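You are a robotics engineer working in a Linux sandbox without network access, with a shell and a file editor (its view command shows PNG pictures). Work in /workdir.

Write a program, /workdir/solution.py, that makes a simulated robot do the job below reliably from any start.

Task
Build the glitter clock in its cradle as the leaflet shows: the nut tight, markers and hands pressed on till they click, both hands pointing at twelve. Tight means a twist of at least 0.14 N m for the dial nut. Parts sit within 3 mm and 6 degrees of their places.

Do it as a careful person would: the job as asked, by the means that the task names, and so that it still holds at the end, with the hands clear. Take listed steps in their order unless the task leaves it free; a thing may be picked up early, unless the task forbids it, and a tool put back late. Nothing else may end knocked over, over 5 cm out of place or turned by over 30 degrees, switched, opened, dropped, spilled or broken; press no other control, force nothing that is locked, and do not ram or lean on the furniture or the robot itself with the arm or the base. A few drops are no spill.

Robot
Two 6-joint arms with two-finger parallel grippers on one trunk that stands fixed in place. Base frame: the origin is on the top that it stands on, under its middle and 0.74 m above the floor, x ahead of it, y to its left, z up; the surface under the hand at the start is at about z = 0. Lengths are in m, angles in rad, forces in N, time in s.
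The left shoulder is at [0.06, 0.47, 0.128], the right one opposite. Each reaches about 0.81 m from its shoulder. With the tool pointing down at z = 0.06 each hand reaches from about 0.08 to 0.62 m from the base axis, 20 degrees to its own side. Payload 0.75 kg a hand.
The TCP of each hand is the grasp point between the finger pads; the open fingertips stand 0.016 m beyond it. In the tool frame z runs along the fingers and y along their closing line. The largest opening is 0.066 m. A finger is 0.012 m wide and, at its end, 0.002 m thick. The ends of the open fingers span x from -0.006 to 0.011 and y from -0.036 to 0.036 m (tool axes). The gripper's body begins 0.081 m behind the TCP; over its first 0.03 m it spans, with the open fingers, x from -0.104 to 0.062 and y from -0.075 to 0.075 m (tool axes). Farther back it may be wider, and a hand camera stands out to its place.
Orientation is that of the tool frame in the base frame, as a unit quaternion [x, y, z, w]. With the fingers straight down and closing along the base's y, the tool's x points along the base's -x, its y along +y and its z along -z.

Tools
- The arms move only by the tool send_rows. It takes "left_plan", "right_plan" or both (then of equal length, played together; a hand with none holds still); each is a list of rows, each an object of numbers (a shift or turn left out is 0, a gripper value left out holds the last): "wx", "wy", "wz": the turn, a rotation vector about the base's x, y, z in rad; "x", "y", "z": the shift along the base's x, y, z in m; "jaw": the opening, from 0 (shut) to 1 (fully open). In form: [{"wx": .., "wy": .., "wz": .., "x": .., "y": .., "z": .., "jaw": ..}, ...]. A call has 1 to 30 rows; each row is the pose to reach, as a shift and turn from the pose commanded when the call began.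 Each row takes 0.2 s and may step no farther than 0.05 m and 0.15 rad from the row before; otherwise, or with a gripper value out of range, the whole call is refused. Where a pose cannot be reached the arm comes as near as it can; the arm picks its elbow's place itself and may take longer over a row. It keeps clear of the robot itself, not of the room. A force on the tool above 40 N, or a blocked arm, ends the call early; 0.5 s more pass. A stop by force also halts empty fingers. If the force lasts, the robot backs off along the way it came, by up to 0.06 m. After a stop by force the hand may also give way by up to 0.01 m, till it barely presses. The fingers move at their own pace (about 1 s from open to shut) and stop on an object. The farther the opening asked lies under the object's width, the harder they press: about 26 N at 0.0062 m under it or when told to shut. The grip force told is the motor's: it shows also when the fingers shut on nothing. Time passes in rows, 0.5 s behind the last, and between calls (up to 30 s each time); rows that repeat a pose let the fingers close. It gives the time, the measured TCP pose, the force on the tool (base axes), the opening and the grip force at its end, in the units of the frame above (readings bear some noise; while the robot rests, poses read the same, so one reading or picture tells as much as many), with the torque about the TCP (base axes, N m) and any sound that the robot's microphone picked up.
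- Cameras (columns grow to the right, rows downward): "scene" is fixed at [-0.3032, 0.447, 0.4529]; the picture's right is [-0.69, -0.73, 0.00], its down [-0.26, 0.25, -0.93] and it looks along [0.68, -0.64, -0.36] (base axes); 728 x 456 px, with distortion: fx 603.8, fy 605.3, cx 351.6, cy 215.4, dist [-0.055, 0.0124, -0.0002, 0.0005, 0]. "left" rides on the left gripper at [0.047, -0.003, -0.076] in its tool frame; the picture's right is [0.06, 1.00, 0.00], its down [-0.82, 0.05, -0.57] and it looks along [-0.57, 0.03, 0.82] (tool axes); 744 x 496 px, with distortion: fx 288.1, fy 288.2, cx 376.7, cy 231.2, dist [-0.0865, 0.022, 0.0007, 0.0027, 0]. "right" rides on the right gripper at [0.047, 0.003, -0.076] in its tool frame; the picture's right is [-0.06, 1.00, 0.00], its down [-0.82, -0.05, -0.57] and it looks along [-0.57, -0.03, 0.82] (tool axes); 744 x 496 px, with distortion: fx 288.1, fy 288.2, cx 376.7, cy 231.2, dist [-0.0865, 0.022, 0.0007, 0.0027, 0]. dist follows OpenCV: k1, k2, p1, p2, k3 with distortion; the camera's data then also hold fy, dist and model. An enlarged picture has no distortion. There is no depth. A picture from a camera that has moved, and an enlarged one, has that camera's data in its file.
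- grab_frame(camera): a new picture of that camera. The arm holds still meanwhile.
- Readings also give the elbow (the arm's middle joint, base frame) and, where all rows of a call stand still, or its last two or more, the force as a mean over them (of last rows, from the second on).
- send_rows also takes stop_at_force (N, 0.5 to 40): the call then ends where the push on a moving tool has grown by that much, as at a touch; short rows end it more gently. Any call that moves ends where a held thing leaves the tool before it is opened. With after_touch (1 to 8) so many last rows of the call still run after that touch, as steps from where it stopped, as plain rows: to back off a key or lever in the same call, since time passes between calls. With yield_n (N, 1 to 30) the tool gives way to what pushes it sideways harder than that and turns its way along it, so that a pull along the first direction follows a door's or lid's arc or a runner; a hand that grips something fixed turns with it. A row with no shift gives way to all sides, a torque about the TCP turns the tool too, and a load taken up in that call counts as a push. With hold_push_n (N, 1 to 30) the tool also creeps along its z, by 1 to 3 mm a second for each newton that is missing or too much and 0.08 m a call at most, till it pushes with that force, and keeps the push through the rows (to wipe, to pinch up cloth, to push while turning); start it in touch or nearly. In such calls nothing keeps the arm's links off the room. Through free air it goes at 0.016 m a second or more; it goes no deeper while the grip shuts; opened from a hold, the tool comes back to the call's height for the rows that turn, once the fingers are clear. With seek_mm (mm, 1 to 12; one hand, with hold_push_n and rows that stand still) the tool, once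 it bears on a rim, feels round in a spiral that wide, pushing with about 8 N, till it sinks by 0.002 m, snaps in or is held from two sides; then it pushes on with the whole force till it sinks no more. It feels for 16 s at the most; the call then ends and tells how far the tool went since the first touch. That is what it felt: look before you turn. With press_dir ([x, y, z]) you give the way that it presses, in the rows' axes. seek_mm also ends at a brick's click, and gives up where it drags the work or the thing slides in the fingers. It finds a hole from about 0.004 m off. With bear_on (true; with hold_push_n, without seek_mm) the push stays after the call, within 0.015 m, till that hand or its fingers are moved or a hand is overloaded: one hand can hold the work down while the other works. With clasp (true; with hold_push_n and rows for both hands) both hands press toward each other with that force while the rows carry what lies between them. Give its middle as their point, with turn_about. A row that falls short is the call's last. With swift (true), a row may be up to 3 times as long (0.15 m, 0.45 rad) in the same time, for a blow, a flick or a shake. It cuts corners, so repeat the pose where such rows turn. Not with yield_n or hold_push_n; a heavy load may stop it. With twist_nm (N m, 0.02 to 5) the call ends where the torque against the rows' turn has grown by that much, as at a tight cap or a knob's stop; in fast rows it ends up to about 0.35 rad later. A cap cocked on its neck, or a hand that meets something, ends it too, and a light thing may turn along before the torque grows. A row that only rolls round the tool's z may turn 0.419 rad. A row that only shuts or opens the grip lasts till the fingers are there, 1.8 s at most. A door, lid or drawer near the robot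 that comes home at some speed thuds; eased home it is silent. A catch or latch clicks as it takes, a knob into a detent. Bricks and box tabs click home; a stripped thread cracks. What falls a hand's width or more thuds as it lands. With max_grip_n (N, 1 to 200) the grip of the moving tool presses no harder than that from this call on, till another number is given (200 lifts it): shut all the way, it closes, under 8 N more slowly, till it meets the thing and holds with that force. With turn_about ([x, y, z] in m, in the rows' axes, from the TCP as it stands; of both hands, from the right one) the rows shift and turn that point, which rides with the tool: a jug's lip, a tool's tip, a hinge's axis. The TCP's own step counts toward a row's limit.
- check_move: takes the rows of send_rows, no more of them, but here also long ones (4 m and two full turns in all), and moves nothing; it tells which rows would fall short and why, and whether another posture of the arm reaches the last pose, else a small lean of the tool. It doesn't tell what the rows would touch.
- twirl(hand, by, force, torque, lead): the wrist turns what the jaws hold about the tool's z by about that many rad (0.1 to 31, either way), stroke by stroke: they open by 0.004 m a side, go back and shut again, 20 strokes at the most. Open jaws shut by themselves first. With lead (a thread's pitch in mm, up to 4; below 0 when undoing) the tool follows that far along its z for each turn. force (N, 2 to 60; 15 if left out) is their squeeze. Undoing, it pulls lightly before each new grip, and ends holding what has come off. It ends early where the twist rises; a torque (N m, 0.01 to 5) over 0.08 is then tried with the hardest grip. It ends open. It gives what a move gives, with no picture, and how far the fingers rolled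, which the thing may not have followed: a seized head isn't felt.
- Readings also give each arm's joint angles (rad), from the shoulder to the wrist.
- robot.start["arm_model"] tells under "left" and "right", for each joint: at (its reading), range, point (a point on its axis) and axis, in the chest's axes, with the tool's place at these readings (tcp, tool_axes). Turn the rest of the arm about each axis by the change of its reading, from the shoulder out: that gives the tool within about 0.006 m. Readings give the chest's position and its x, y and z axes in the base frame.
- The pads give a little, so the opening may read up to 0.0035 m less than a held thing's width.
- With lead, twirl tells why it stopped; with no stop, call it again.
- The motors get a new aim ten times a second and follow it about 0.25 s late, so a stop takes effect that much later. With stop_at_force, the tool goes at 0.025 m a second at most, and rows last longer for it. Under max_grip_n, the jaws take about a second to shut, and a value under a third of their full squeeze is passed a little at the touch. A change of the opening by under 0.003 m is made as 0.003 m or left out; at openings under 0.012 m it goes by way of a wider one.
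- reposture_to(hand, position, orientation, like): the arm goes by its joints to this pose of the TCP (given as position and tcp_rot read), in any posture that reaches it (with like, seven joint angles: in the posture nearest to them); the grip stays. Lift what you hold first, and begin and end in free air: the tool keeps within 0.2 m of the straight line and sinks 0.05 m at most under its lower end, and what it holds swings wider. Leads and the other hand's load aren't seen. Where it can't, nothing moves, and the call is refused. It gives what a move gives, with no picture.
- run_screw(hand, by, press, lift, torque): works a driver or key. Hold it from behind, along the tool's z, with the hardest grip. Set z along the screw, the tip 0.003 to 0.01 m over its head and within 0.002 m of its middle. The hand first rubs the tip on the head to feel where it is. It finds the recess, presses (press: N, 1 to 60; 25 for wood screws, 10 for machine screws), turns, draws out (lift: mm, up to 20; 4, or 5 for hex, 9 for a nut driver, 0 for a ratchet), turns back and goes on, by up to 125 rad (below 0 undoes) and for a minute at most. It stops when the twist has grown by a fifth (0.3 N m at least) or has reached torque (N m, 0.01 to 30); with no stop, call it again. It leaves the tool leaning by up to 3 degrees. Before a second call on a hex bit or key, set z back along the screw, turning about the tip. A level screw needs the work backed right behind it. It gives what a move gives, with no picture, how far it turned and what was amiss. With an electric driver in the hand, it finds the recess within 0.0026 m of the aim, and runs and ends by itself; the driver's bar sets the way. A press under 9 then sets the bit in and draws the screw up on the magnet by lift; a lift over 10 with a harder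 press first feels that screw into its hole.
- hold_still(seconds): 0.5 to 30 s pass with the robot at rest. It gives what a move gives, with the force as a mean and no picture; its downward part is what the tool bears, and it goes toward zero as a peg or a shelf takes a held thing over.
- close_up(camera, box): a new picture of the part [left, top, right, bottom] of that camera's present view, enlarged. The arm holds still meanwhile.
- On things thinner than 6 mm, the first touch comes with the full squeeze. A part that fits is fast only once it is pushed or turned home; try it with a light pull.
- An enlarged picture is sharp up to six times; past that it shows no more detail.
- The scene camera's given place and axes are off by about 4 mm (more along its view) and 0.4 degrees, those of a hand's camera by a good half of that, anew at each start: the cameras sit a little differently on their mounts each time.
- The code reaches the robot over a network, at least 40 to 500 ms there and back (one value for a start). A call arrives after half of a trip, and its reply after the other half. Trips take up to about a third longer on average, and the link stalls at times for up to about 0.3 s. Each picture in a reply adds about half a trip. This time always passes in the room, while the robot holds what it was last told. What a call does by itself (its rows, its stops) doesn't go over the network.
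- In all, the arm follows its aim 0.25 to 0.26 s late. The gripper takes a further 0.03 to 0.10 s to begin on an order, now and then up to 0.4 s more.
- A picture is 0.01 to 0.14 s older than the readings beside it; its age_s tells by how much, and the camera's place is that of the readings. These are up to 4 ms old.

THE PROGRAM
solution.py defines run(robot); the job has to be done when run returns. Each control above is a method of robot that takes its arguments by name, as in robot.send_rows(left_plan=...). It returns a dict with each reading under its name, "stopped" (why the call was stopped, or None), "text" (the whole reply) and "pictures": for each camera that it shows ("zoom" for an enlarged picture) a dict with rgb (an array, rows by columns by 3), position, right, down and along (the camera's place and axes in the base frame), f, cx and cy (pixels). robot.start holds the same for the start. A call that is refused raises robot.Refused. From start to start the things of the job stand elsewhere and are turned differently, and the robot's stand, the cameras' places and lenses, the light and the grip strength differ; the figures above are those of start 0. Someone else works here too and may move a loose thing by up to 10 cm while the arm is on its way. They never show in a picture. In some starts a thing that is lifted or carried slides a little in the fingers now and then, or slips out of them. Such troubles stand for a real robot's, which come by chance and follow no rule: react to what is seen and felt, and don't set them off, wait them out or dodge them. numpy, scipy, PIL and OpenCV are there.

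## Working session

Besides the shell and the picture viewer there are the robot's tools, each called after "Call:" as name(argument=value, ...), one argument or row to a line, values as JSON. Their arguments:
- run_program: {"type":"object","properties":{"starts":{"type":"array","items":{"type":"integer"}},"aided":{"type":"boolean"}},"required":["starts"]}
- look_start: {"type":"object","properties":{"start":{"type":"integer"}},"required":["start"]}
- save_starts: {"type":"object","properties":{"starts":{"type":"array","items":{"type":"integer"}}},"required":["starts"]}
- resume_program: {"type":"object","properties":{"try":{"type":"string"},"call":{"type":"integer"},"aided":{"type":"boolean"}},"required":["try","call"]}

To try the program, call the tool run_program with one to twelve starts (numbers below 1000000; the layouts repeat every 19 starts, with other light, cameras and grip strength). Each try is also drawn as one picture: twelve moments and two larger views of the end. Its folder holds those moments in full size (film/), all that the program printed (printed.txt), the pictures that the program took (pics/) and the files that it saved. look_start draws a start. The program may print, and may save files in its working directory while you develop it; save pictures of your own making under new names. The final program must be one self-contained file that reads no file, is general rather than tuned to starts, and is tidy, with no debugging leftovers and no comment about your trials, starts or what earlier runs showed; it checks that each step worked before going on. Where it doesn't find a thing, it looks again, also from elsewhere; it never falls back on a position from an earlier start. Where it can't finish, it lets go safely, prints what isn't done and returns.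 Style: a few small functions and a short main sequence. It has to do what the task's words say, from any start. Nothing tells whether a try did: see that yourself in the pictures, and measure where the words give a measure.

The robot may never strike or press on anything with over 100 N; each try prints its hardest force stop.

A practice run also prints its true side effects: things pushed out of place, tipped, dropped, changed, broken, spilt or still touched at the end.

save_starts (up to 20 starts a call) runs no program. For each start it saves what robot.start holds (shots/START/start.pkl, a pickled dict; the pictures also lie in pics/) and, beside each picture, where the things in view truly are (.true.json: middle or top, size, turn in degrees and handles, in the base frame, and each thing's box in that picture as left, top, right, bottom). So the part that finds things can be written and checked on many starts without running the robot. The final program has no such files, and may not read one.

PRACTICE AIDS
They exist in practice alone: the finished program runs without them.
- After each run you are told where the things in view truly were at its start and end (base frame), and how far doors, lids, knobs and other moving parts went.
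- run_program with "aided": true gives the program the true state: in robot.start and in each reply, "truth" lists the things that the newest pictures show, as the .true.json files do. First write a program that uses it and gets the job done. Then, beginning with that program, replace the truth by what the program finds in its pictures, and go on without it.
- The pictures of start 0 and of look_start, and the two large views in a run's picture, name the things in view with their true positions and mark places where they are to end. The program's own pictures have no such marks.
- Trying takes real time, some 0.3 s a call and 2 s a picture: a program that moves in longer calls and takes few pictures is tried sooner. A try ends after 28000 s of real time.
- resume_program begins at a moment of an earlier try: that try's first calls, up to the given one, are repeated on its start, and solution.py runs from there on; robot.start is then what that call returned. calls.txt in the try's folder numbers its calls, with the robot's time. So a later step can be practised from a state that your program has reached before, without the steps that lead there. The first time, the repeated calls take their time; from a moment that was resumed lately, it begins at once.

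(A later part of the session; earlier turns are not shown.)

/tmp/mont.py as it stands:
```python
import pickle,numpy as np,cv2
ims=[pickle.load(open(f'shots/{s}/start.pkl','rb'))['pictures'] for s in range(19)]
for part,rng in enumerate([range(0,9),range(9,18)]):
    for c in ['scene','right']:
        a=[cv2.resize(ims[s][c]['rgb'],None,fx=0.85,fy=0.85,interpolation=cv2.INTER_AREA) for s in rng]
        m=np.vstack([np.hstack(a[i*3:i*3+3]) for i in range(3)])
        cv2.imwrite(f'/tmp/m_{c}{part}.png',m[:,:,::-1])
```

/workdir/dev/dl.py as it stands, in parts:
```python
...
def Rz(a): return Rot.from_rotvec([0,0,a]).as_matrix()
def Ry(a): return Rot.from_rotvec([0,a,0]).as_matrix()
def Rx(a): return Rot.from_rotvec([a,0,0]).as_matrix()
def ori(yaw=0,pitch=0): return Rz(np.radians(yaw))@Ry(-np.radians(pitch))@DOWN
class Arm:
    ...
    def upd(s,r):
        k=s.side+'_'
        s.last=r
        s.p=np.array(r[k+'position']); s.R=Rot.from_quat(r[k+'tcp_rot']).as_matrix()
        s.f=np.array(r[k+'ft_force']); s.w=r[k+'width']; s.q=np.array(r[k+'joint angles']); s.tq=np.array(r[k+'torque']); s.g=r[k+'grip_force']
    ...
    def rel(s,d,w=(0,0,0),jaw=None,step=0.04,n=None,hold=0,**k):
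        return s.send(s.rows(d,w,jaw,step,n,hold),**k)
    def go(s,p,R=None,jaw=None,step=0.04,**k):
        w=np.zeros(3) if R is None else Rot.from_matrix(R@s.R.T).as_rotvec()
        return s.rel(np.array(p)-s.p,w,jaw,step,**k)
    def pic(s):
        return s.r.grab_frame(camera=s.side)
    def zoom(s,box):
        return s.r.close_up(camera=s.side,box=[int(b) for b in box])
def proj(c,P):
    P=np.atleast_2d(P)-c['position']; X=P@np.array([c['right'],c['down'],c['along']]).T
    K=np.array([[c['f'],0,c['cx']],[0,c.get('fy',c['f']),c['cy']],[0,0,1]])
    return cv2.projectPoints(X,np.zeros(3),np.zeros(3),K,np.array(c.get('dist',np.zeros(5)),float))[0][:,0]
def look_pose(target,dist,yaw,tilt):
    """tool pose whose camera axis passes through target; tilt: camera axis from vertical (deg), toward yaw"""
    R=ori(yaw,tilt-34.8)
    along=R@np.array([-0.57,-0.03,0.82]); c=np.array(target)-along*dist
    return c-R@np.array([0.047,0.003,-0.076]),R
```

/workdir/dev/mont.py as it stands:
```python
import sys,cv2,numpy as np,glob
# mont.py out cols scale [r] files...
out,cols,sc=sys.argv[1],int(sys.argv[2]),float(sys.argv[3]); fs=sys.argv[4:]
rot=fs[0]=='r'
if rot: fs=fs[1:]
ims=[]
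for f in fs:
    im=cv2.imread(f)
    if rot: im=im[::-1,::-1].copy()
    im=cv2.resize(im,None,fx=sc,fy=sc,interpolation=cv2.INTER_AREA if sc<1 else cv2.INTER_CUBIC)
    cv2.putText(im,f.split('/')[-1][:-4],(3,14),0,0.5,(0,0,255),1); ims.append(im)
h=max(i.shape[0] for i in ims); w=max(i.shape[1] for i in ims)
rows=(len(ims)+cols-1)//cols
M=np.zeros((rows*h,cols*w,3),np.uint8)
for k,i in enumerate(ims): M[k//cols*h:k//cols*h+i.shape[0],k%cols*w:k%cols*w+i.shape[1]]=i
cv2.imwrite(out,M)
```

View /tmp/b.png

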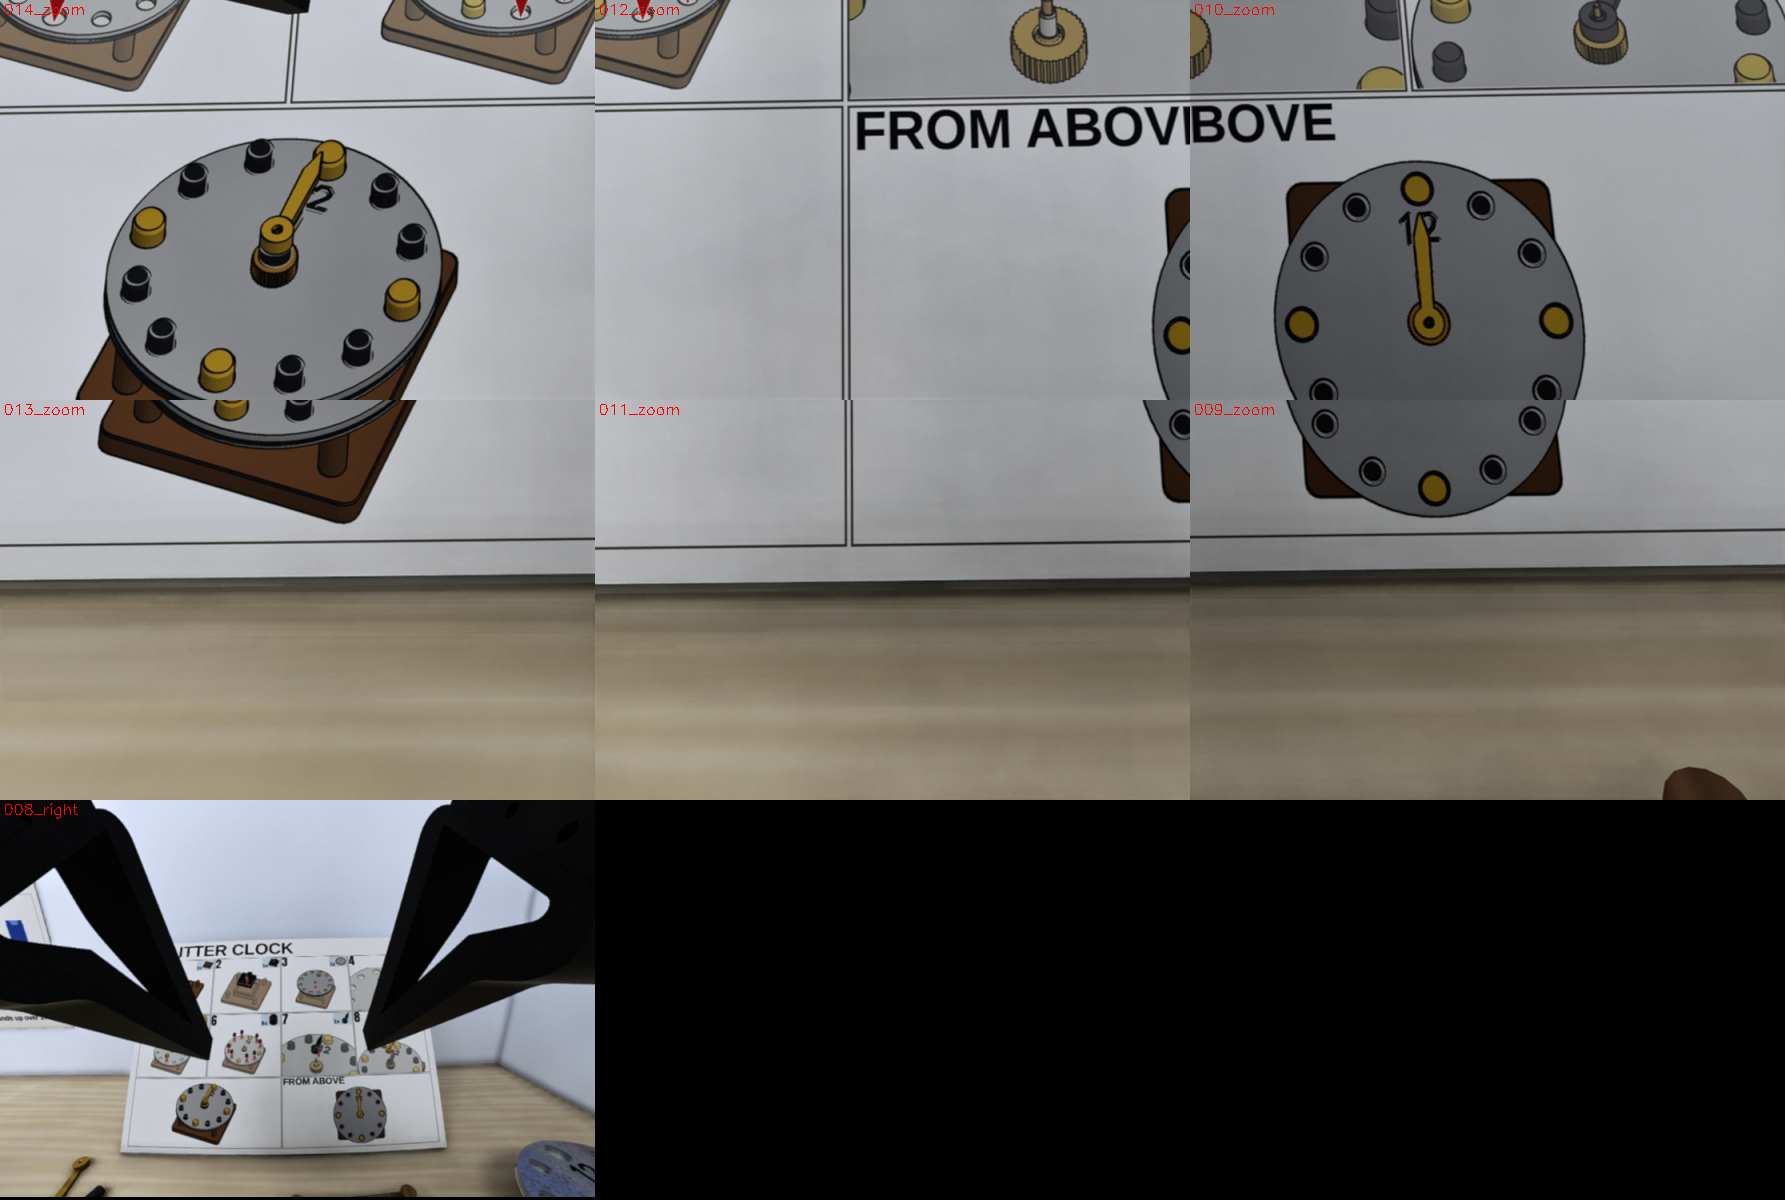

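```bash
cd /workdir; cat > solution.py <<'E'
import sys; sys.path.insert(0,'/workdir/dev')
from dl import *
def view(A,t,dist,yaw,tilt,half,off=0.0):
    p,Rm=look_pose(t,dist,yaw,tilt)
    A.go(p+[0,0,0.03],Rm); A.go(p,Rm)
    r=A.pic(); c=r['pictures'][A.side]
    u,v=proj(c,np.array(t))[0]
    A.zoom([u-half*1.5,v-half,u+half*1.5,v+half])
    print(t,A.p,p,A.q)
def run(robot):
    L=Arm(robot,'left'); R=Arm(robot,'right')
    L.go([0.25,0.4,0.25],ori(0,0))
    R.go([0.42,-0.19,0.28],ori(0,50))
    R.pic()
    for u in (200,320,440):
        R.zoom([u,40,u+150,140]);R.zoom([u,110,u+150,210])
    view(R,[0.404,-0.241,0.02],0.22,0,5,130)
    view(R,[0.404,-0.241,0.02],0.22,0,50,130)
    view(R,[0.408,-0.453,0.05],0.22,0,5,130)
    view(R,[0.408,-0.453,0.05],0.22,0,65,130)
    R.go([0.25,-0.3,0.2],ori(0,0))
    view(R,[0.113,-0.256,0.03],0.17,60,5,80)
    view(R,[0.113,-0.256,0.03],0.17,60,50,80)
    R.go([0.3,-0.15,0.15],ori(0,0))
    view(R,[0.236,-0.134,0.007],0.15,20,40,45)
    view(R,[0.278,-0.198,0.007],0.15,20,40,45)
    view(R,[0.308,-0.03,0.012],0.15,30,45,80)
    view(R,[0.437,-0.04,0.005],0.15,30,40,45)
    view(R,[0.39,-0.08,0.005],0.15,30,40,60)
    view(R,[0.49,0.06,0.005],0.15,30,40,80)
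E
```

```text
(no output)
```

Call:
run_program(
  starts=[0],
  aided=true,
)

```text
start 0: the program ran to its end; ended at 58 s after 59 calls; force stops 0; side effects: none; picture: runs/005_start0/film.png
truly, at the start (base frame, m): clock cradle middle [0.404, -0.241, 0.021], turned -178.0 degrees; clock movement middle [0.113, -0.256, 0.024], turned -76.0 degrees; glitter clock dial middle [0.408, -0.453, 0.05], turned -84.0 degrees; dial nut middle [0.437, -0.04, 0.005], turned -122.0 degrees; small hour marker middle [0.192, 0.111, 0.007], turned 105.0 degrees; small hour marker middle [0.308, 0.034, 0.012], turned -90.0 degrees; large hour marker middle [0.308, 0.079, 0.012], turned -90.0 degrees; small hour marker middle [0.353, 0.034, 0.012], turned -90.0 degrees; small hour marker middle [0.263, -0.011, 0.012], turned -90.0 degrees; large hour marker middle [0.308, -0.056, 0.012], turned -90.0 degrees; small hour marker middle [0.236, -0.134, 0.007], turned 20.0 degrees; small hour marker middle [0.308, -0.011, 0.012], turned -90.0 degrees; large hour marker middle [0.317, -0.142, 0.008], turned 90.0 degrees; small hour marker middle [0.482, 0.025, 0.007], turned -17.0 degrees; small hour marker middle [0.278, -0.198, 0.007], turned -131.0 degrees; large hour marker middle [0.113, -0.051, 0.008], turned 40.0 degrees
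truly, at the end (base frame, m): clock cradle middle [0.404, -0.241, 0.021], turned -178.0 degrees; clock movement middle [0.113, -0.256, 0.024], turned -76.0 degrees; glitter clock dial middle [0.408, -0.453, 0.05], turned -84.0 degrees; dial nut middle [0.437, -0.04, 0.005], turned -122.0 degrees; small hour marker middle [0.192, 0.111, 0.007], turned 105.0 degrees; small hour marker middle [0.308, 0.034, 0.012], turned -90.0 degrees; large hour marker middle [0.308, 0.079, 0.012], turned -90.0 degrees; small hour marker middle [0.353, 0.034, 0.012], turned -90.0 degrees; small hour marker middle [0.263, -0.011, 0.012], turned -90.0 degrees; large hour marker middle [0.308, -0.056, 0.012], turned -90.0 degrees; small hour marker middle [0.236, -0.134, 0.007], turned 20.0 degrees; small hour marker middle [0.308, -0.011, 0.012], turned -90.0 degrees; large hour marker middle [0.317, -0.142, 0.008], turned 90.0 degrees; small hour marker middle [0.482, 0.025, 0.007], turned -17.0 degrees; small hour marker middle [0.278, -0.198, 0.007], turned -131.0 degrees; large hour marker middle [0.113, -0.051, 0.008], turned 40.0 degrees
[0.404, -0.241, 0.02] [ 0.3892 -0.2362  0.1541] [ 0.3879 -0.2374  0.1496] [0.499 0.471 0.    1.234 0.255 1.885 0.524]
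[0.404, -0.241, 0.02] [ 0.3005 -0.2375  0.1079] [ 0.301  -0.2374  0.1002] [ 0.895 -0.11   0.     2.142 -0.265  0.937  1.033]
[0.408, -0.453, 0.05] [ 0.3949 -0.4512  0.1858] [ 0.3919 -0.4494  0.1796] [0.044 0.267 0.    1.443 0.023 1.946 0.044]
[0.408, -0.453, 0.05] [ 0.2875 -0.4486  0.1067] [ 0.2877 -0.4494  0.1008] [ 0.178 -0.714  0.     2.684 -0.164  0.635  0.286]
[0.113, -0.256, 0.03] [ 0.1062 -0.262   0.1117] [ 0.1053 -0.2652  0.1098] [ 1.253 -0.047  0.     2.121  0.105  1.573  0.175]
STOPPED stopped in row 6 (right hand): the arm was blocked (upper arm on something outside); the commanded pose is now the measured one
STOPPED stopped in row 2 (right hand): the arm was blocked (upper arm on something outside); the commanded pose is now the measured one
[0.113, -0.256, 0.03] [ 0.0853 -0.3028  0.092 ] [ 0.0788 -0.311   0.0781] [ 1.456 -0.543  0.     2.541 -0.033  1.145  0.443]
[0.236, -0.134, 0.007] [ 0.1936 -0.1468  0.0563] [ 0.1955 -0.1472  0.0503] [ 1.216  0.086  0.     2.073 -0.086  0.908  0.913]
[0.278, -0.198, 0.007] [ 0.2378 -0.212   0.061 ] [ 0.2375 -0.2112  0.0503] [ 1.004 -0.038  0.     2.213 -0.075  0.876  0.705]
[0.308, -0.03, 0.012] [ 0.2688 -0.0473  0.0571] [ 0.2672 -0.0518  0.0514] [ 1.157  0.394  0.     1.62  -0.126  0.983  0.691]
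[0.437, -0.04, 0.005] [ 0.4019 -0.0571  0.0552] [ 0.3994 -0.06    0.0483] [ 0.89   0.644  0.     1.19  -0.033  1.215  0.374]
[0.39, -0.08, 0.005] [ 0.3506 -0.102   0.048 ] [ 0.3524 -0.1     0.0483] [ 0.916  0.44   0.     1.567 -0.037  1.058  0.407]
[0.49, 0.06, 0.005] [0.4327 0.0102 0.0798] [0.4524 0.04   0.0483] [ 0.923  1.105  0.     0.237 -0.038  1.695  0.396]
```

```bash
cd /workdir; ls runs/005_start0/pics/*zoom.png | tr '\n' ' '; python3 dev/mont.py /tmp/b.png 3 0.8 r runs/005_start0/pics/{009,007,005,008,006,004}*.png; python3 dev/mont.py /tmp/a.png 2 1.2 r $(ls runs/005_start0/pics/*zoom.png | sed -n 7,12p); python3 dev/mont.py /tmp/c.png 2 1.2 r $(ls runs/005_start0/pics/*zoom.png | sed -n 13,18p)
```

```text
runs/005_start0/pics/005_zoom.png runs/005_start0/pics/006_zoom.png runs/005_start0/pics/007_zoom.png runs/005_start0/pics/008_zoom.png runs/005_start0/pics/009_zoom.png runs/005_start0/pics/010_zoom.png runs/005_start0/pics/015_zoom.png runs/005_start0/pics/020_zoom.png runs/005_start0/pics/024_zoom.png runs/005_start0/pics/029_zoom.png runs/005_start0/pics/035_zoom.png runs/005_start0/pics/040_zoom.png runs/005_start0/pics/046_zoom.png runs/005_start0/pics/050_zoom.png runs/005_start0/pics/055_zoom.png runs/005_start0/pics/059_zoom.png runs/005_start0/pics/064_zoom.png runs/005_start0/pics/069_zoom.png [ WARN:0@0.083] global loadsave.cpp:275 findDecoder imread_('runs/005_start0/pics/004*.png'): can't open/read file: check file path/integrity
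Traceback (most recent call last):
  File "/workdir/dev/mont.py", line 9, in <module>
    if rot: im=im[::-1,::-1].copy()
               ~~^^^^^^^^^^^
TypeError: 'NoneType' object is not subscriptable
```

View /tmp/a.png

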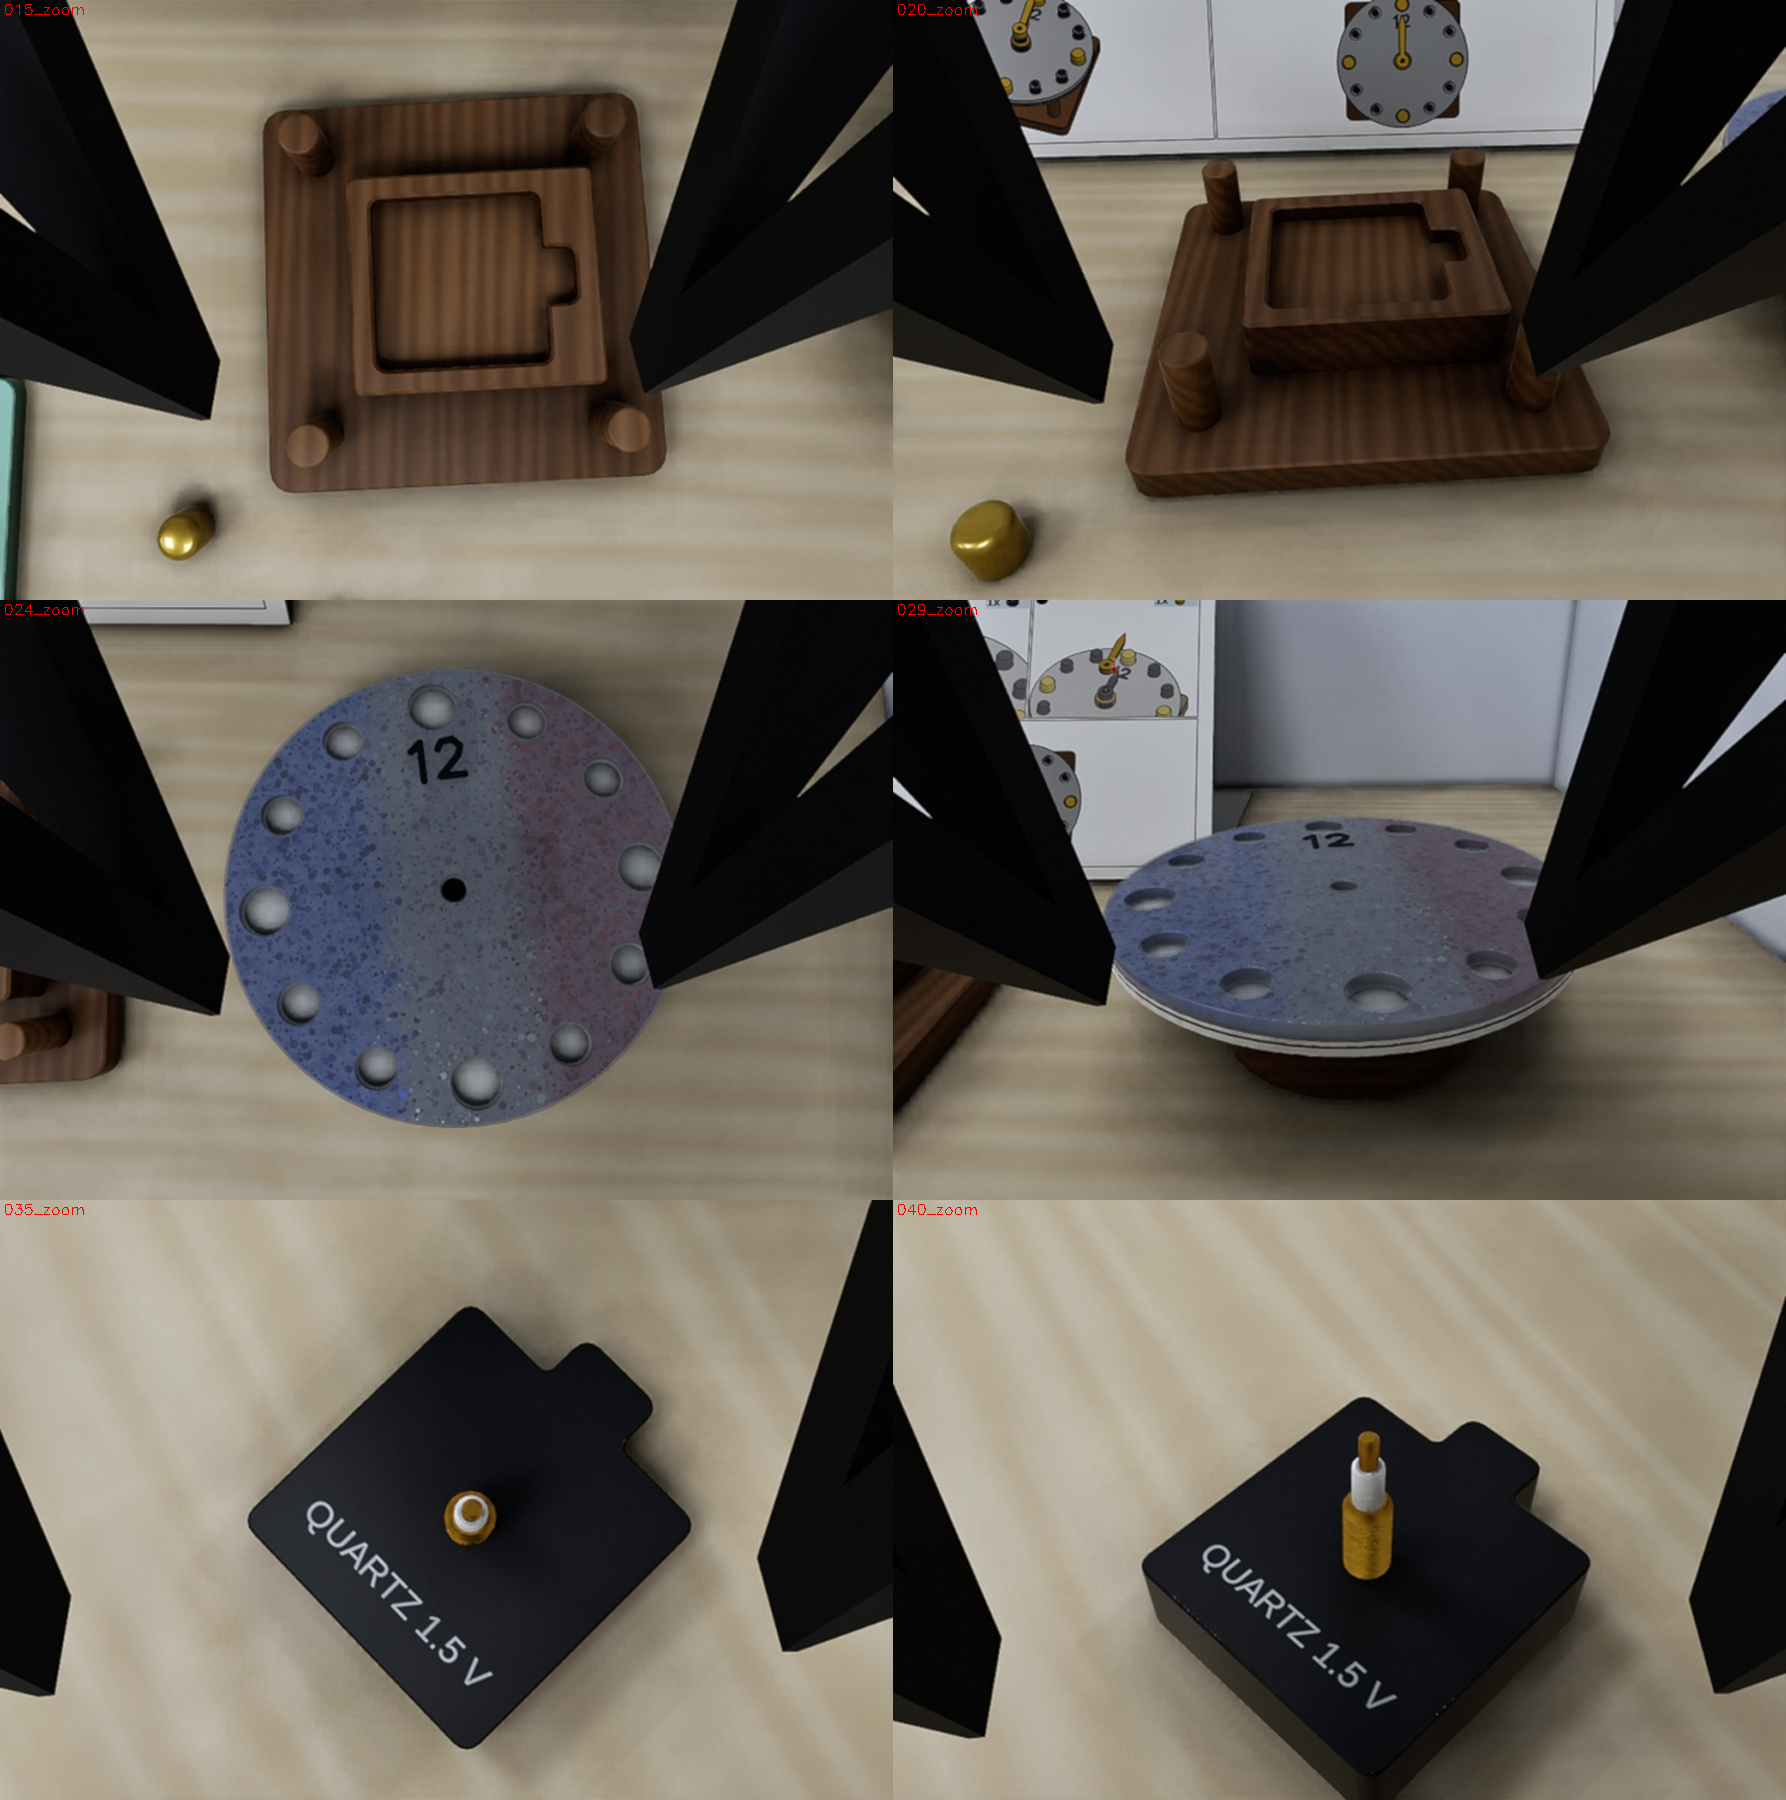

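View /tmp/c.png

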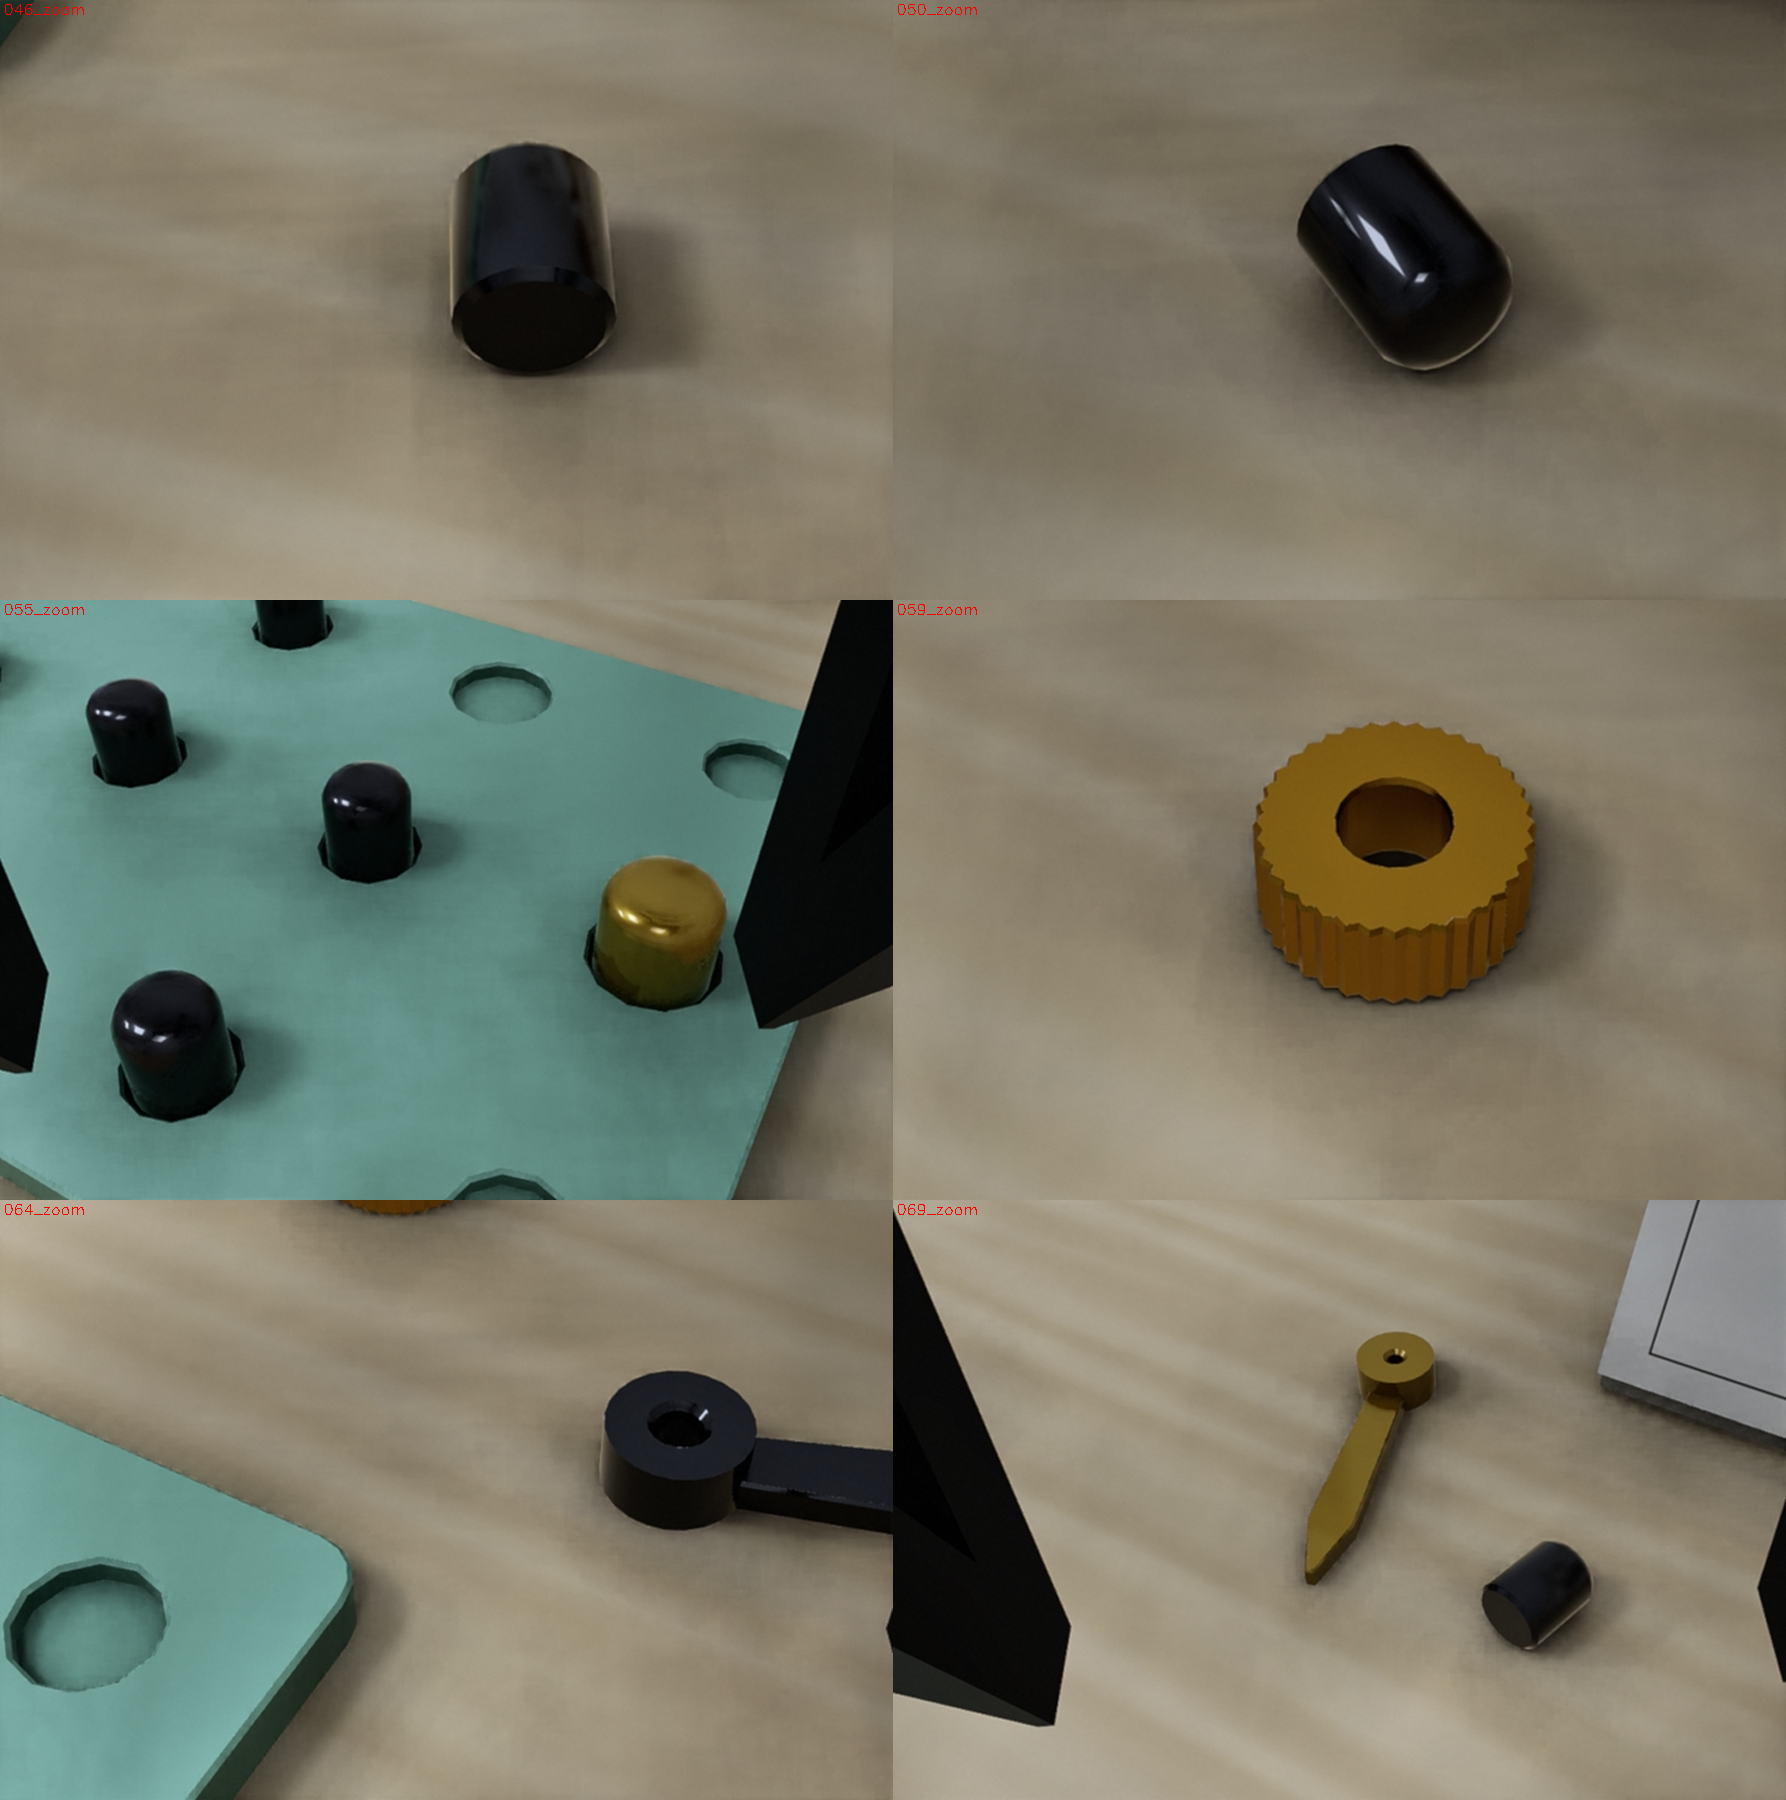

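```bash
cd /workdir; python3 - <<'E'
import pickle,numpy as np
for s in range(19):
    d=pickle.load(open(f'shots/{s}/start.pkl','rb'))
    m=d['arm_model']; c=d['pictures']
    P=np.array(m['right']['point'])
    print(s,m['right']['point'][1],m['left']['point'][1],np.round([np.linalg.norm(P[3]-P[1]),np.linalg.norm(P[5]-P[3]),np.linalg.norm(m['right']['tcp']-P[5])],4),c['right']['rgb'].shape,c['right']['f'],c['right']['cx'],c['right']['cy'],c['right']['dist'][:2],c['left']['f'],c['scene']['f'],end=' ')
    from scipy.spatial.transform import Rotation as Rot
    R=Rot.from_quat(d['right_tcp_rot']).as_matrix()
    print(np.round(R.T@(c['right']['position']-d['right_position']),4),np.round(R.T@c['right']['along'],3),np.round(R.T@c['right']['right'],3))
E
cat >> dev/dl.py <<'E'
C_TOOL=np.array([[0,0,1.],[0,1,0],[-1,0,0]])
def fk(q,side='right'):
    m=1 if side=='right' else -1
    R=Rz(m*q[0]); p=np.array([0.06,-0.47*m,0.128])
    R=R@Ry(q[1]); p=p+R@[0.05955,0,0.3]
    R=R@Ry(q[2]-np.pi/2); p=p+R@[0.3,0,0]
    R=R@Rx(m*q[3])@Ry(q[4])@Rx(m*q[5]); p=p+R@[0.1997,0,0]
    return p,R@C_TOOL
def ik(p,R,q0,side='right'):
    q=np.array(q0,float)
    for _ in range(30):
        a,A=fk(q,side); e=np.r_[p-a,Rot.from_matrix(R@A.T).as_rotvec()]
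        if np.abs(e).max()<1e-7: break
        q+=np.linalg.solve(jac(q,side),e)
    return q
def jac(q,side='right'):
    a,A=fk(q,side); J=np.zeros((6,6))
    for i in range(6):
        d=np.zeros(6); d[i]=1e-6; b,B=fk(q+d,side)
        J[:,i]=np.r_[b-a,Rot.from_matrix(B@A.T).as_rotvec()]/1e-6
    return J
def q6(q): return np.array(q)[[0,1,3,4,5,6]]
E
cat > solution.py <<'E'
import sys; sys.path.insert(0,'/workdir/dev')
from dl import *
class J(Arm):
    def init(s): s.qc=ik(s.p,s.R,q6(s.q),s.side)
    def to(s,q,n=None,hold=0):
        a,A=fk(s.qc,s.side); b,B=fk(q,s.side)
        s.rel(b-a,Rot.from_matrix(B@A.T).as_rotvec(),n=n,hold=hold); s.qc=np.array(q)
    def qm(s): return ik(s.p,s.R,q6(s.q),s.side)
def run(robot):
    L=Arm(robot,'left'); R=J(robot,'right'); R.init()
    print(fk(q6(R.q))[0],R.p)
    L.go([0.25,0.4,0.25],ori(0,0))
    q0=ik(np.array([0.36,-0.42,0.13]),ori(0,0),R.qc)
    R.to(q0); log=[]
    def rec(tag,pic=False):
        c=R.pic()['pictures']['right'] if pic else None
        log.append(dict(tag=tag,qc=R.qc.copy(),q=R.qm(),qr=q6(R.q),f=R.f,tq=R.tq,t=R.last['t'],pic=c))
        print(tag,'cmd',(R.qc-q0)*1e3,'meas',np.round((R.qm()-q0)*1e3,1),R.f,R.tq[2])
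    rec('a',True)
    R.upd(robot.hold_still(seconds=2)); rec('hold',True)
    for k in [4,8,12,16,20,24,28,32,28,24,20,16,12,8,4,0,-4,-8,-12,-16,-20,-24,-28,-32,-24,-16,-8,0,8,16,24,32,0]:
        R.to(q0+k*1e-3*np.array([1,1,1,2,2,2])); rec(k,True)
    R.upd(robot.hold_still(seconds=5)); rec('hold',True)
    pickle.dump(log,open('log.pkl','wb'))
E
```

```text
0 [0.06, -0.47, 0.0] [0.06, 0.47, 0.0] [0.3059 0.3    0.1997] (496, 744, 3) 288.1 376.7 231.2 [-0.0865  0.022 ] 288.1 603.8 [ 0.0469  0.0025 -0.0758] [-0.574 -0.033  0.818] [-0.058  0.998 -0.   ]
1 [0.06, -0.47, 0.0] [0.06, 0.47, 0.0] [0.3059 0.3    0.1998] (496, 744, 3) 288.1 376.7 231.2 [-0.0865  0.022 ] 288.1 603.8 [ 0.0473  0.0027 -0.0762] [-0.574 -0.034  0.818] [-0.06   0.998 -0.   ]
2 [0.06, -0.47, 0.0] [0.06, 0.47, 0.0] [0.3059 0.2999 0.1998] (496, 744, 3) 288.1 376.7 231.2 [-0.0865  0.022 ] 288.1 603.8 [ 0.0477  0.0027 -0.0761] [-0.572 -0.034  0.819] [-0.06   0.998 -0.   ]
3 [0.06, -0.47, 0.0] [0.06, 0.47, 0.0] [0.3058 0.3    0.1997] (496, 744, 3) 288.1 376.7 231.2 [-0.0865  0.022 ] 288.1 603.8 [ 0.0472  0.0029 -0.0756] [-0.574 -0.035  0.818] [-0.058  0.998  0.001]
4 [0.06, -0.47, 0.0] [0.06, 0.47, 0.0] [0.3059 0.3    0.1997] (496, 744, 3) 288.1 376.7 231.2 [-0.0865  0.022 ] 288.1 603.8 [ 0.0465  0.003  -0.0758] [-0.574 -0.035  0.818] [-0.061  0.998  0.   ]
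5 [0.06, -0.47, 0.0] [0.06, 0.47, 0.0] [0.3059 0.3    0.1998] (496, 744, 3) 288.1 376.7 231.2 [-0.0865  0.022 ] 288.1 603.8 [ 0.0466  0.0021 -0.076 ] [-0.573 -0.033  0.819] [-0.059  0.998 -0.   ]
6 [0.06, -0.47, 0.0] [0.06, 0.47, 0.0] [0.3059 0.3    0.1997] (496, 744, 3) 288.1 376.7 231.2 [-0.0865  0.022 ] 288.1 571.8 [ 0.0466  0.003  -0.076 ] [-0.572 -0.033  0.819] [-0.06   0.998 -0.001]
7 [0.06, -0.47, 0.0] [0.06, 0.47, 0.0] [0.3059 0.3    0.1997] (496, 744, 3) 288.1 376.7 231.2 [-0.0865  0.022 ] 288.1 603.8 [ 0.0467  0.0029 -0.0759] [-0.573 -0.035  0.819] [-0.061  0.998 -0.   ]
8 [0.06, -0.47, 0.0] [0.06, 0.47, 0.0] [0.3059 0.3    0.1997] (496, 744, 3) 288.1 376.7 231.2 [-0.0865  0.022 ] 288.1 603.8 [ 0.0474  0.003  -0.0758] [-0.573 -0.035  0.819] [-0.061  0.998  0.   ]
9 [0.06, -0.47, 0.0] [0.06, 0.47, 0.0] [0.3059 0.3    0.1997] (496, 744, 3) 288.1 376.7 231.2 [-0.0865  0.022 ] 288.1 603.8 [ 0.0469  0.0033 -0.0762] [-0.573 -0.036  0.819] [-0.061  0.998  0.002]
10 [0.06, -0.47, 0.0] [0.06, 0.47, 0.0] [0.3059 0.3    0.1997] (496, 744, 3) 288.1 376.7 231.2 [-0.0865  0.022 ] 288.1 558.7 [ 0.0464  0.0028 -0.0762] [-0.572 -0.035  0.819] [-0.061  0.998 -0.   ]
11 [0.06, -0.47, 0.0] [0.06, 0.47, 0.0] [0.3059 0.3    0.1998] (496, 744, 3) 288.1 376.7 231.2 [-0.0865  0.022 ] 288.1 603.8 [ 0.0471  0.0032 -0.0759] [-0.574 -0.035  0.818] [-0.06   0.998  0.001]
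12 [0.06, -0.47, 0.0] [0.06, 0.47, 0.0] [0.3059 0.3    0.1997] (496, 744, 3) 288.1 376.7 231.2 [-0.0865  0.022 ] 288.1 603.8 [ 0.0471  0.003  -0.0763] [-0.574 -0.035  0.818] [-0.061  0.998 -0.   ]
13 [0.06, -0.47, 0.0] [0.06, 0.47, 0.0] [0.3059 0.3    0.1997] (496, 744, 3) 288.1 376.7 231.2 [-0.0865  0.022 ] 288.1 592.6 [ 0.0467  0.0031 -0.0763] [-0.575 -0.034  0.817] [-0.06   0.998 -0.001]
14 [0.06, -0.47, 0.0] [0.06, 0.47, 0.0] [0.3059 0.3    0.1997] (496, 744, 3) 288.1 376.7 231.2 [-0.0865  0.022 ] 288.1 603.8 [ 0.0474  0.0028 -0.0762] [-0.573 -0.035  0.818] [-0.059  0.998  0.001]
15 [0.06, -0.47, 0.0] [0.06, 0.47, 0.0] [0.3059 0.3    0.1997] (496, 744, 3) 288.1 376.7 231.2 [-0.0865  0.022 ] 288.1 598.2 [ 0.0468  0.0032 -0.0759] [-0.574 -0.036  0.818] [-0.059  0.998  0.002]
16 [0.06, -0.47, 0.0] [0.06, 0.47, 0.0] [0.3059 0.3001 0.1997] (496, 744, 3) 288.1 376.7 231.2 [-0.0865  0.022 ] 288.1 603.8 [ 0.0469  0.003  -0.0763] [-0.572 -0.036  0.819] [-0.062  0.998  0.001]
17 [0.06, -0.47, 0.0] [0.06, 0.47, 0.0] [0.3059 0.3    0.1998] (496, 744, 3) 288.1 376.7 231.2 [-0.0865  0.022 ] 288.1 603.8 [ 0.0473  0.0029 -0.076 ] [-0.575 -0.034  0.818] [-0.06   0.998 -0.001]
18 [0.06, -0.47, 0.0] [0.06, 0.47, 0.0] [0.3059 0.3    0.1997] (496, 744, 3) 288.1 376.7 231.2 [-0.0865  0.022 ] 288.1 603.8 [ 0.0468  0.0025 -0.0763] [-0.572 -0.032  0.82 ] [-0.06   0.998 -0.003]
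```

Call:
run_program(
  starts=[0],
  aided=true,
)

```text
start 0: the program ran to its end; ended at 63 s after 73 calls; force stops 0; side effects: none; picture: runs/006_start0/film.png
truly, at the start (base frame, m): clock cradle middle [0.404, -0.241, 0.021], turned -178.0 degrees; clock movement middle [0.113, -0.256, 0.024], turned -76.0 degrees; glitter clock dial middle [0.408, -0.453, 0.05], turned -84.0 degrees; dial nut middle [0.437, -0.04, 0.005], turned -122.0 degrees; small hour marker middle [0.192, 0.111, 0.007], turned 105.0 degrees; small hour marker middle [0.308, 0.034, 0.012], turned -90.0 degrees; large hour marker middle [0.308, 0.079, 0.012], turned -90.0 degrees; small hour marker middle [0.353, 0.034, 0.012], turned -90.0 degrees; small hour marker middle [0.263, -0.011, 0.012], turned -90.0 degrees; large hour marker middle [0.308, -0.056, 0.012], turned -90.0 degrees; small hour marker middle [0.236, -0.134, 0.007], turned 20.0 degrees; small hour marker middle [0.308, -0.011, 0.012], turned -90.0 degrees; large hour marker middle [0.317, -0.142, 0.008], turned 90.0 degrees; small hour marker middle [0.482, 0.025, 0.007], turned -17.0 degrees; small hour marker middle [0.278, -0.198, 0.007], turned -131.0 degrees; large hour marker middle [0.113, -0.051, 0.008], turned 40.0 degrees
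truly, at the end (base frame, m): clock cradle middle [0.404, -0.241, 0.021], turned -178.0 degrees; clock movement middle [0.113, -0.256, 0.024], turned -76.0 degrees; glitter clock dial middle [0.408, -0.453, 0.05], turned -84.0 degrees; dial nut middle [0.437, -0.04, 0.005], turned -122.0 degrees; small hour marker middle [0.192, 0.111, 0.007], turned 105.0 degrees; small hour marker middle [0.308, 0.034, 0.012], turned -90.0 degrees; large hour marker middle [0.308, 0.079, 0.012], turned -90.0 degrees; small hour marker middle [0.353, 0.034, 0.012], turned -90.0 degrees; small hour marker middle [0.263, -0.011, 0.012], turned -90.0 degrees; large hour marker middle [0.308, -0.056, 0.012], turned -90.0 degrees; small hour marker middle [0.236, -0.134, 0.007], turned 20.0 degrees; small hour marker middle [0.308, -0.011, 0.012], turned -90.0 degrees; large hour marker middle [0.317, -0.142, 0.008], turned 90.0 degrees; small hour marker middle [0.482, 0.025, 0.007], turned -17.0 degrees; small hour marker middle [0.278, -0.198, 0.007], turned -131.0 degrees; large hour marker middle [0.113, -0.051, 0.008], turned 40.0 degrees
8. 28. 56. 56. 56.] meas [20.2 11.8 33.2 62.8 65.4 51.2] [-2.2 -1.   0.9] -0.02
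24 cmd [24. 24. 24. 48. 48. 48.] meas [17.6 11.6 33.7 58.2 56.1 43.9] [-3.2  1.8  0.1] -0.03
20 cmd [20. 20. 20. 40. 40. 40.] meas [12.7 12.  32.6 51.7 39.9 30.8] [-3.2  0.1 -0.3] -0.05
16 cmd [16. 16. 16. 32. 32. 32.] meas [10.1 11.9 31.5 41.9 36.8 27.6] [-4.2 -0.2 -2.3] -0.04
12 cmd [12. 12. 12. 24. 24. 24.] meas [ 4.9 13.8 26.9 34.9 28.8 16.7] [-1.2  0.4 -2.3] -0.01
8 cmd [ 8.  8.  8. 16. 16. 16.] meas [ 1.8 12.7 24.4 28.  21.3  6. ] [-0.5  0.4 -2.3] -0.04
4 cmd [4. 4. 4. 8. 8. 8.] meas [-4.4 11.5 17.  21.2 18.9 -3.8] [-1.3  0.  -4.7] -0.04
0 cmd [0. 0. 0. 0. 0. 0.] meas [-5.9 10.6 16.8  8.2  7.8 -4.8] [ 0.9 -1.2 -4.5] -0.04
-4 cmd [-4. -4. -4. -8. -8. -8.] meas [ -9.5   9.2  13.    1.5  -0.2 -14. ] [-0.2  1.2 -5. ] -0.04
-8 cmd [ -8.  -8.  -8. -16. -16. -16.] meas [-15.3   5.    8.9  -5.7  -9.  -23.3] [ 0.4  0.5 -4.9] -0.03
-12 cmd [-12. -12. -12. -24. -24. -24.] meas [-19.7  -0.9   5.3 -10.2 -15.2 -34.1] [ 0.   0.8 -4.8] -0.06
-16 cmd [-16. -16. -16. -32. -32. -32.] meas [-24.9  -4.7   3.3 -16.6 -24.7 -43. ] [ 0.   0.6 -4.2] -0.05
-20 cmd [-20. -20. -20. -40. -40. -40.] meas [-31.2  -8.9  -3.6 -23.4 -35.2 -56.9] [ 0.6  0.5 -2.8] 0.0
-24 cmd [-24. -24. -24. -48. -48. -48.] meas [-32.6 -10.4  -9.5 -35.4 -38.6 -62.2] [ 1.   0.6 -4.8] -0.06
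-28 cmd [-28. -28. -28. -56. -56. -56.] meas [-35.6 -16.7 -11.4 -41.5 -48.1 -68.9] [-0.1  0.9 -4.7] -0.06
-32 cmd [-32. -32. -32. -64. -64. -64.] meas [-43.5 -18.9 -17.1 -44.4 -56.4 -85.9] [-0.4  0.4 -3.9] -0.03
-24 cmd [-24. -24. -24. -48. -48. -48.] meas [-35.6 -20.  -19.  -40.4 -45.2 -65.6] [ 2.2  0.  -2.3] 0.04
-16 cmd [-16. -16. -16. -32. -32. -32.] meas [-27.2 -21.5 -13.8 -22.2 -32.7 -47.6] [4.7 0.1 1.6] 0.06
-8 cmd [ -8.  -8.  -8. -16. -16. -16.] meas [-18.5 -22.7 -10.   -8.9 -12.6 -33.5] [ 0.4 -0.3  2.3] 0.06
0 cmd [0. 0. 0. 0. 0. 0.] meas [ -7.  -21.5   7.1   6.1  -0.7 -13.1] [-2.5 -1.4  1.2] 0.05
8 cmd [ 8.  8.  8. 16. 16. 16.] meas [  1.3 -10.1  10.3  17.9  15.2   3.3] [ 0.7 -0.8  2.6] 0.03
16 cmd [16. 16. 16. 32. 32. 32.] meas [ 6.  -3.4 17.4 37.3 34.6 19.5] [ 0.6 -1.4  2.3] 0.05
24 cmd [24. 24. 24. 48. 48. 48.] meas [11.7  3.4 26.7 51.9 46.2 28.3] [ 1.3 -0.3  2.3] 0.03
32 cmd [32. 32. 32. 64. 64. 64.] meas [22.  10.  36.  70.8 60.9 50.2] [1.  0.2 3. ] 0.03
0 cmd [0. 0. 0. 0. 0. 0.] meas [-0.4 10.3 18.3  8.7  8.6 -1.5] [ 0.   1.  -4.2] -0.05
hold cmd [0. 0. 0. 0. 0. 0.] meas [-3.5  8.2 12.4  6.9  6.7 -3.9] [ 2.9  0.4 -1.7] 0.02
```

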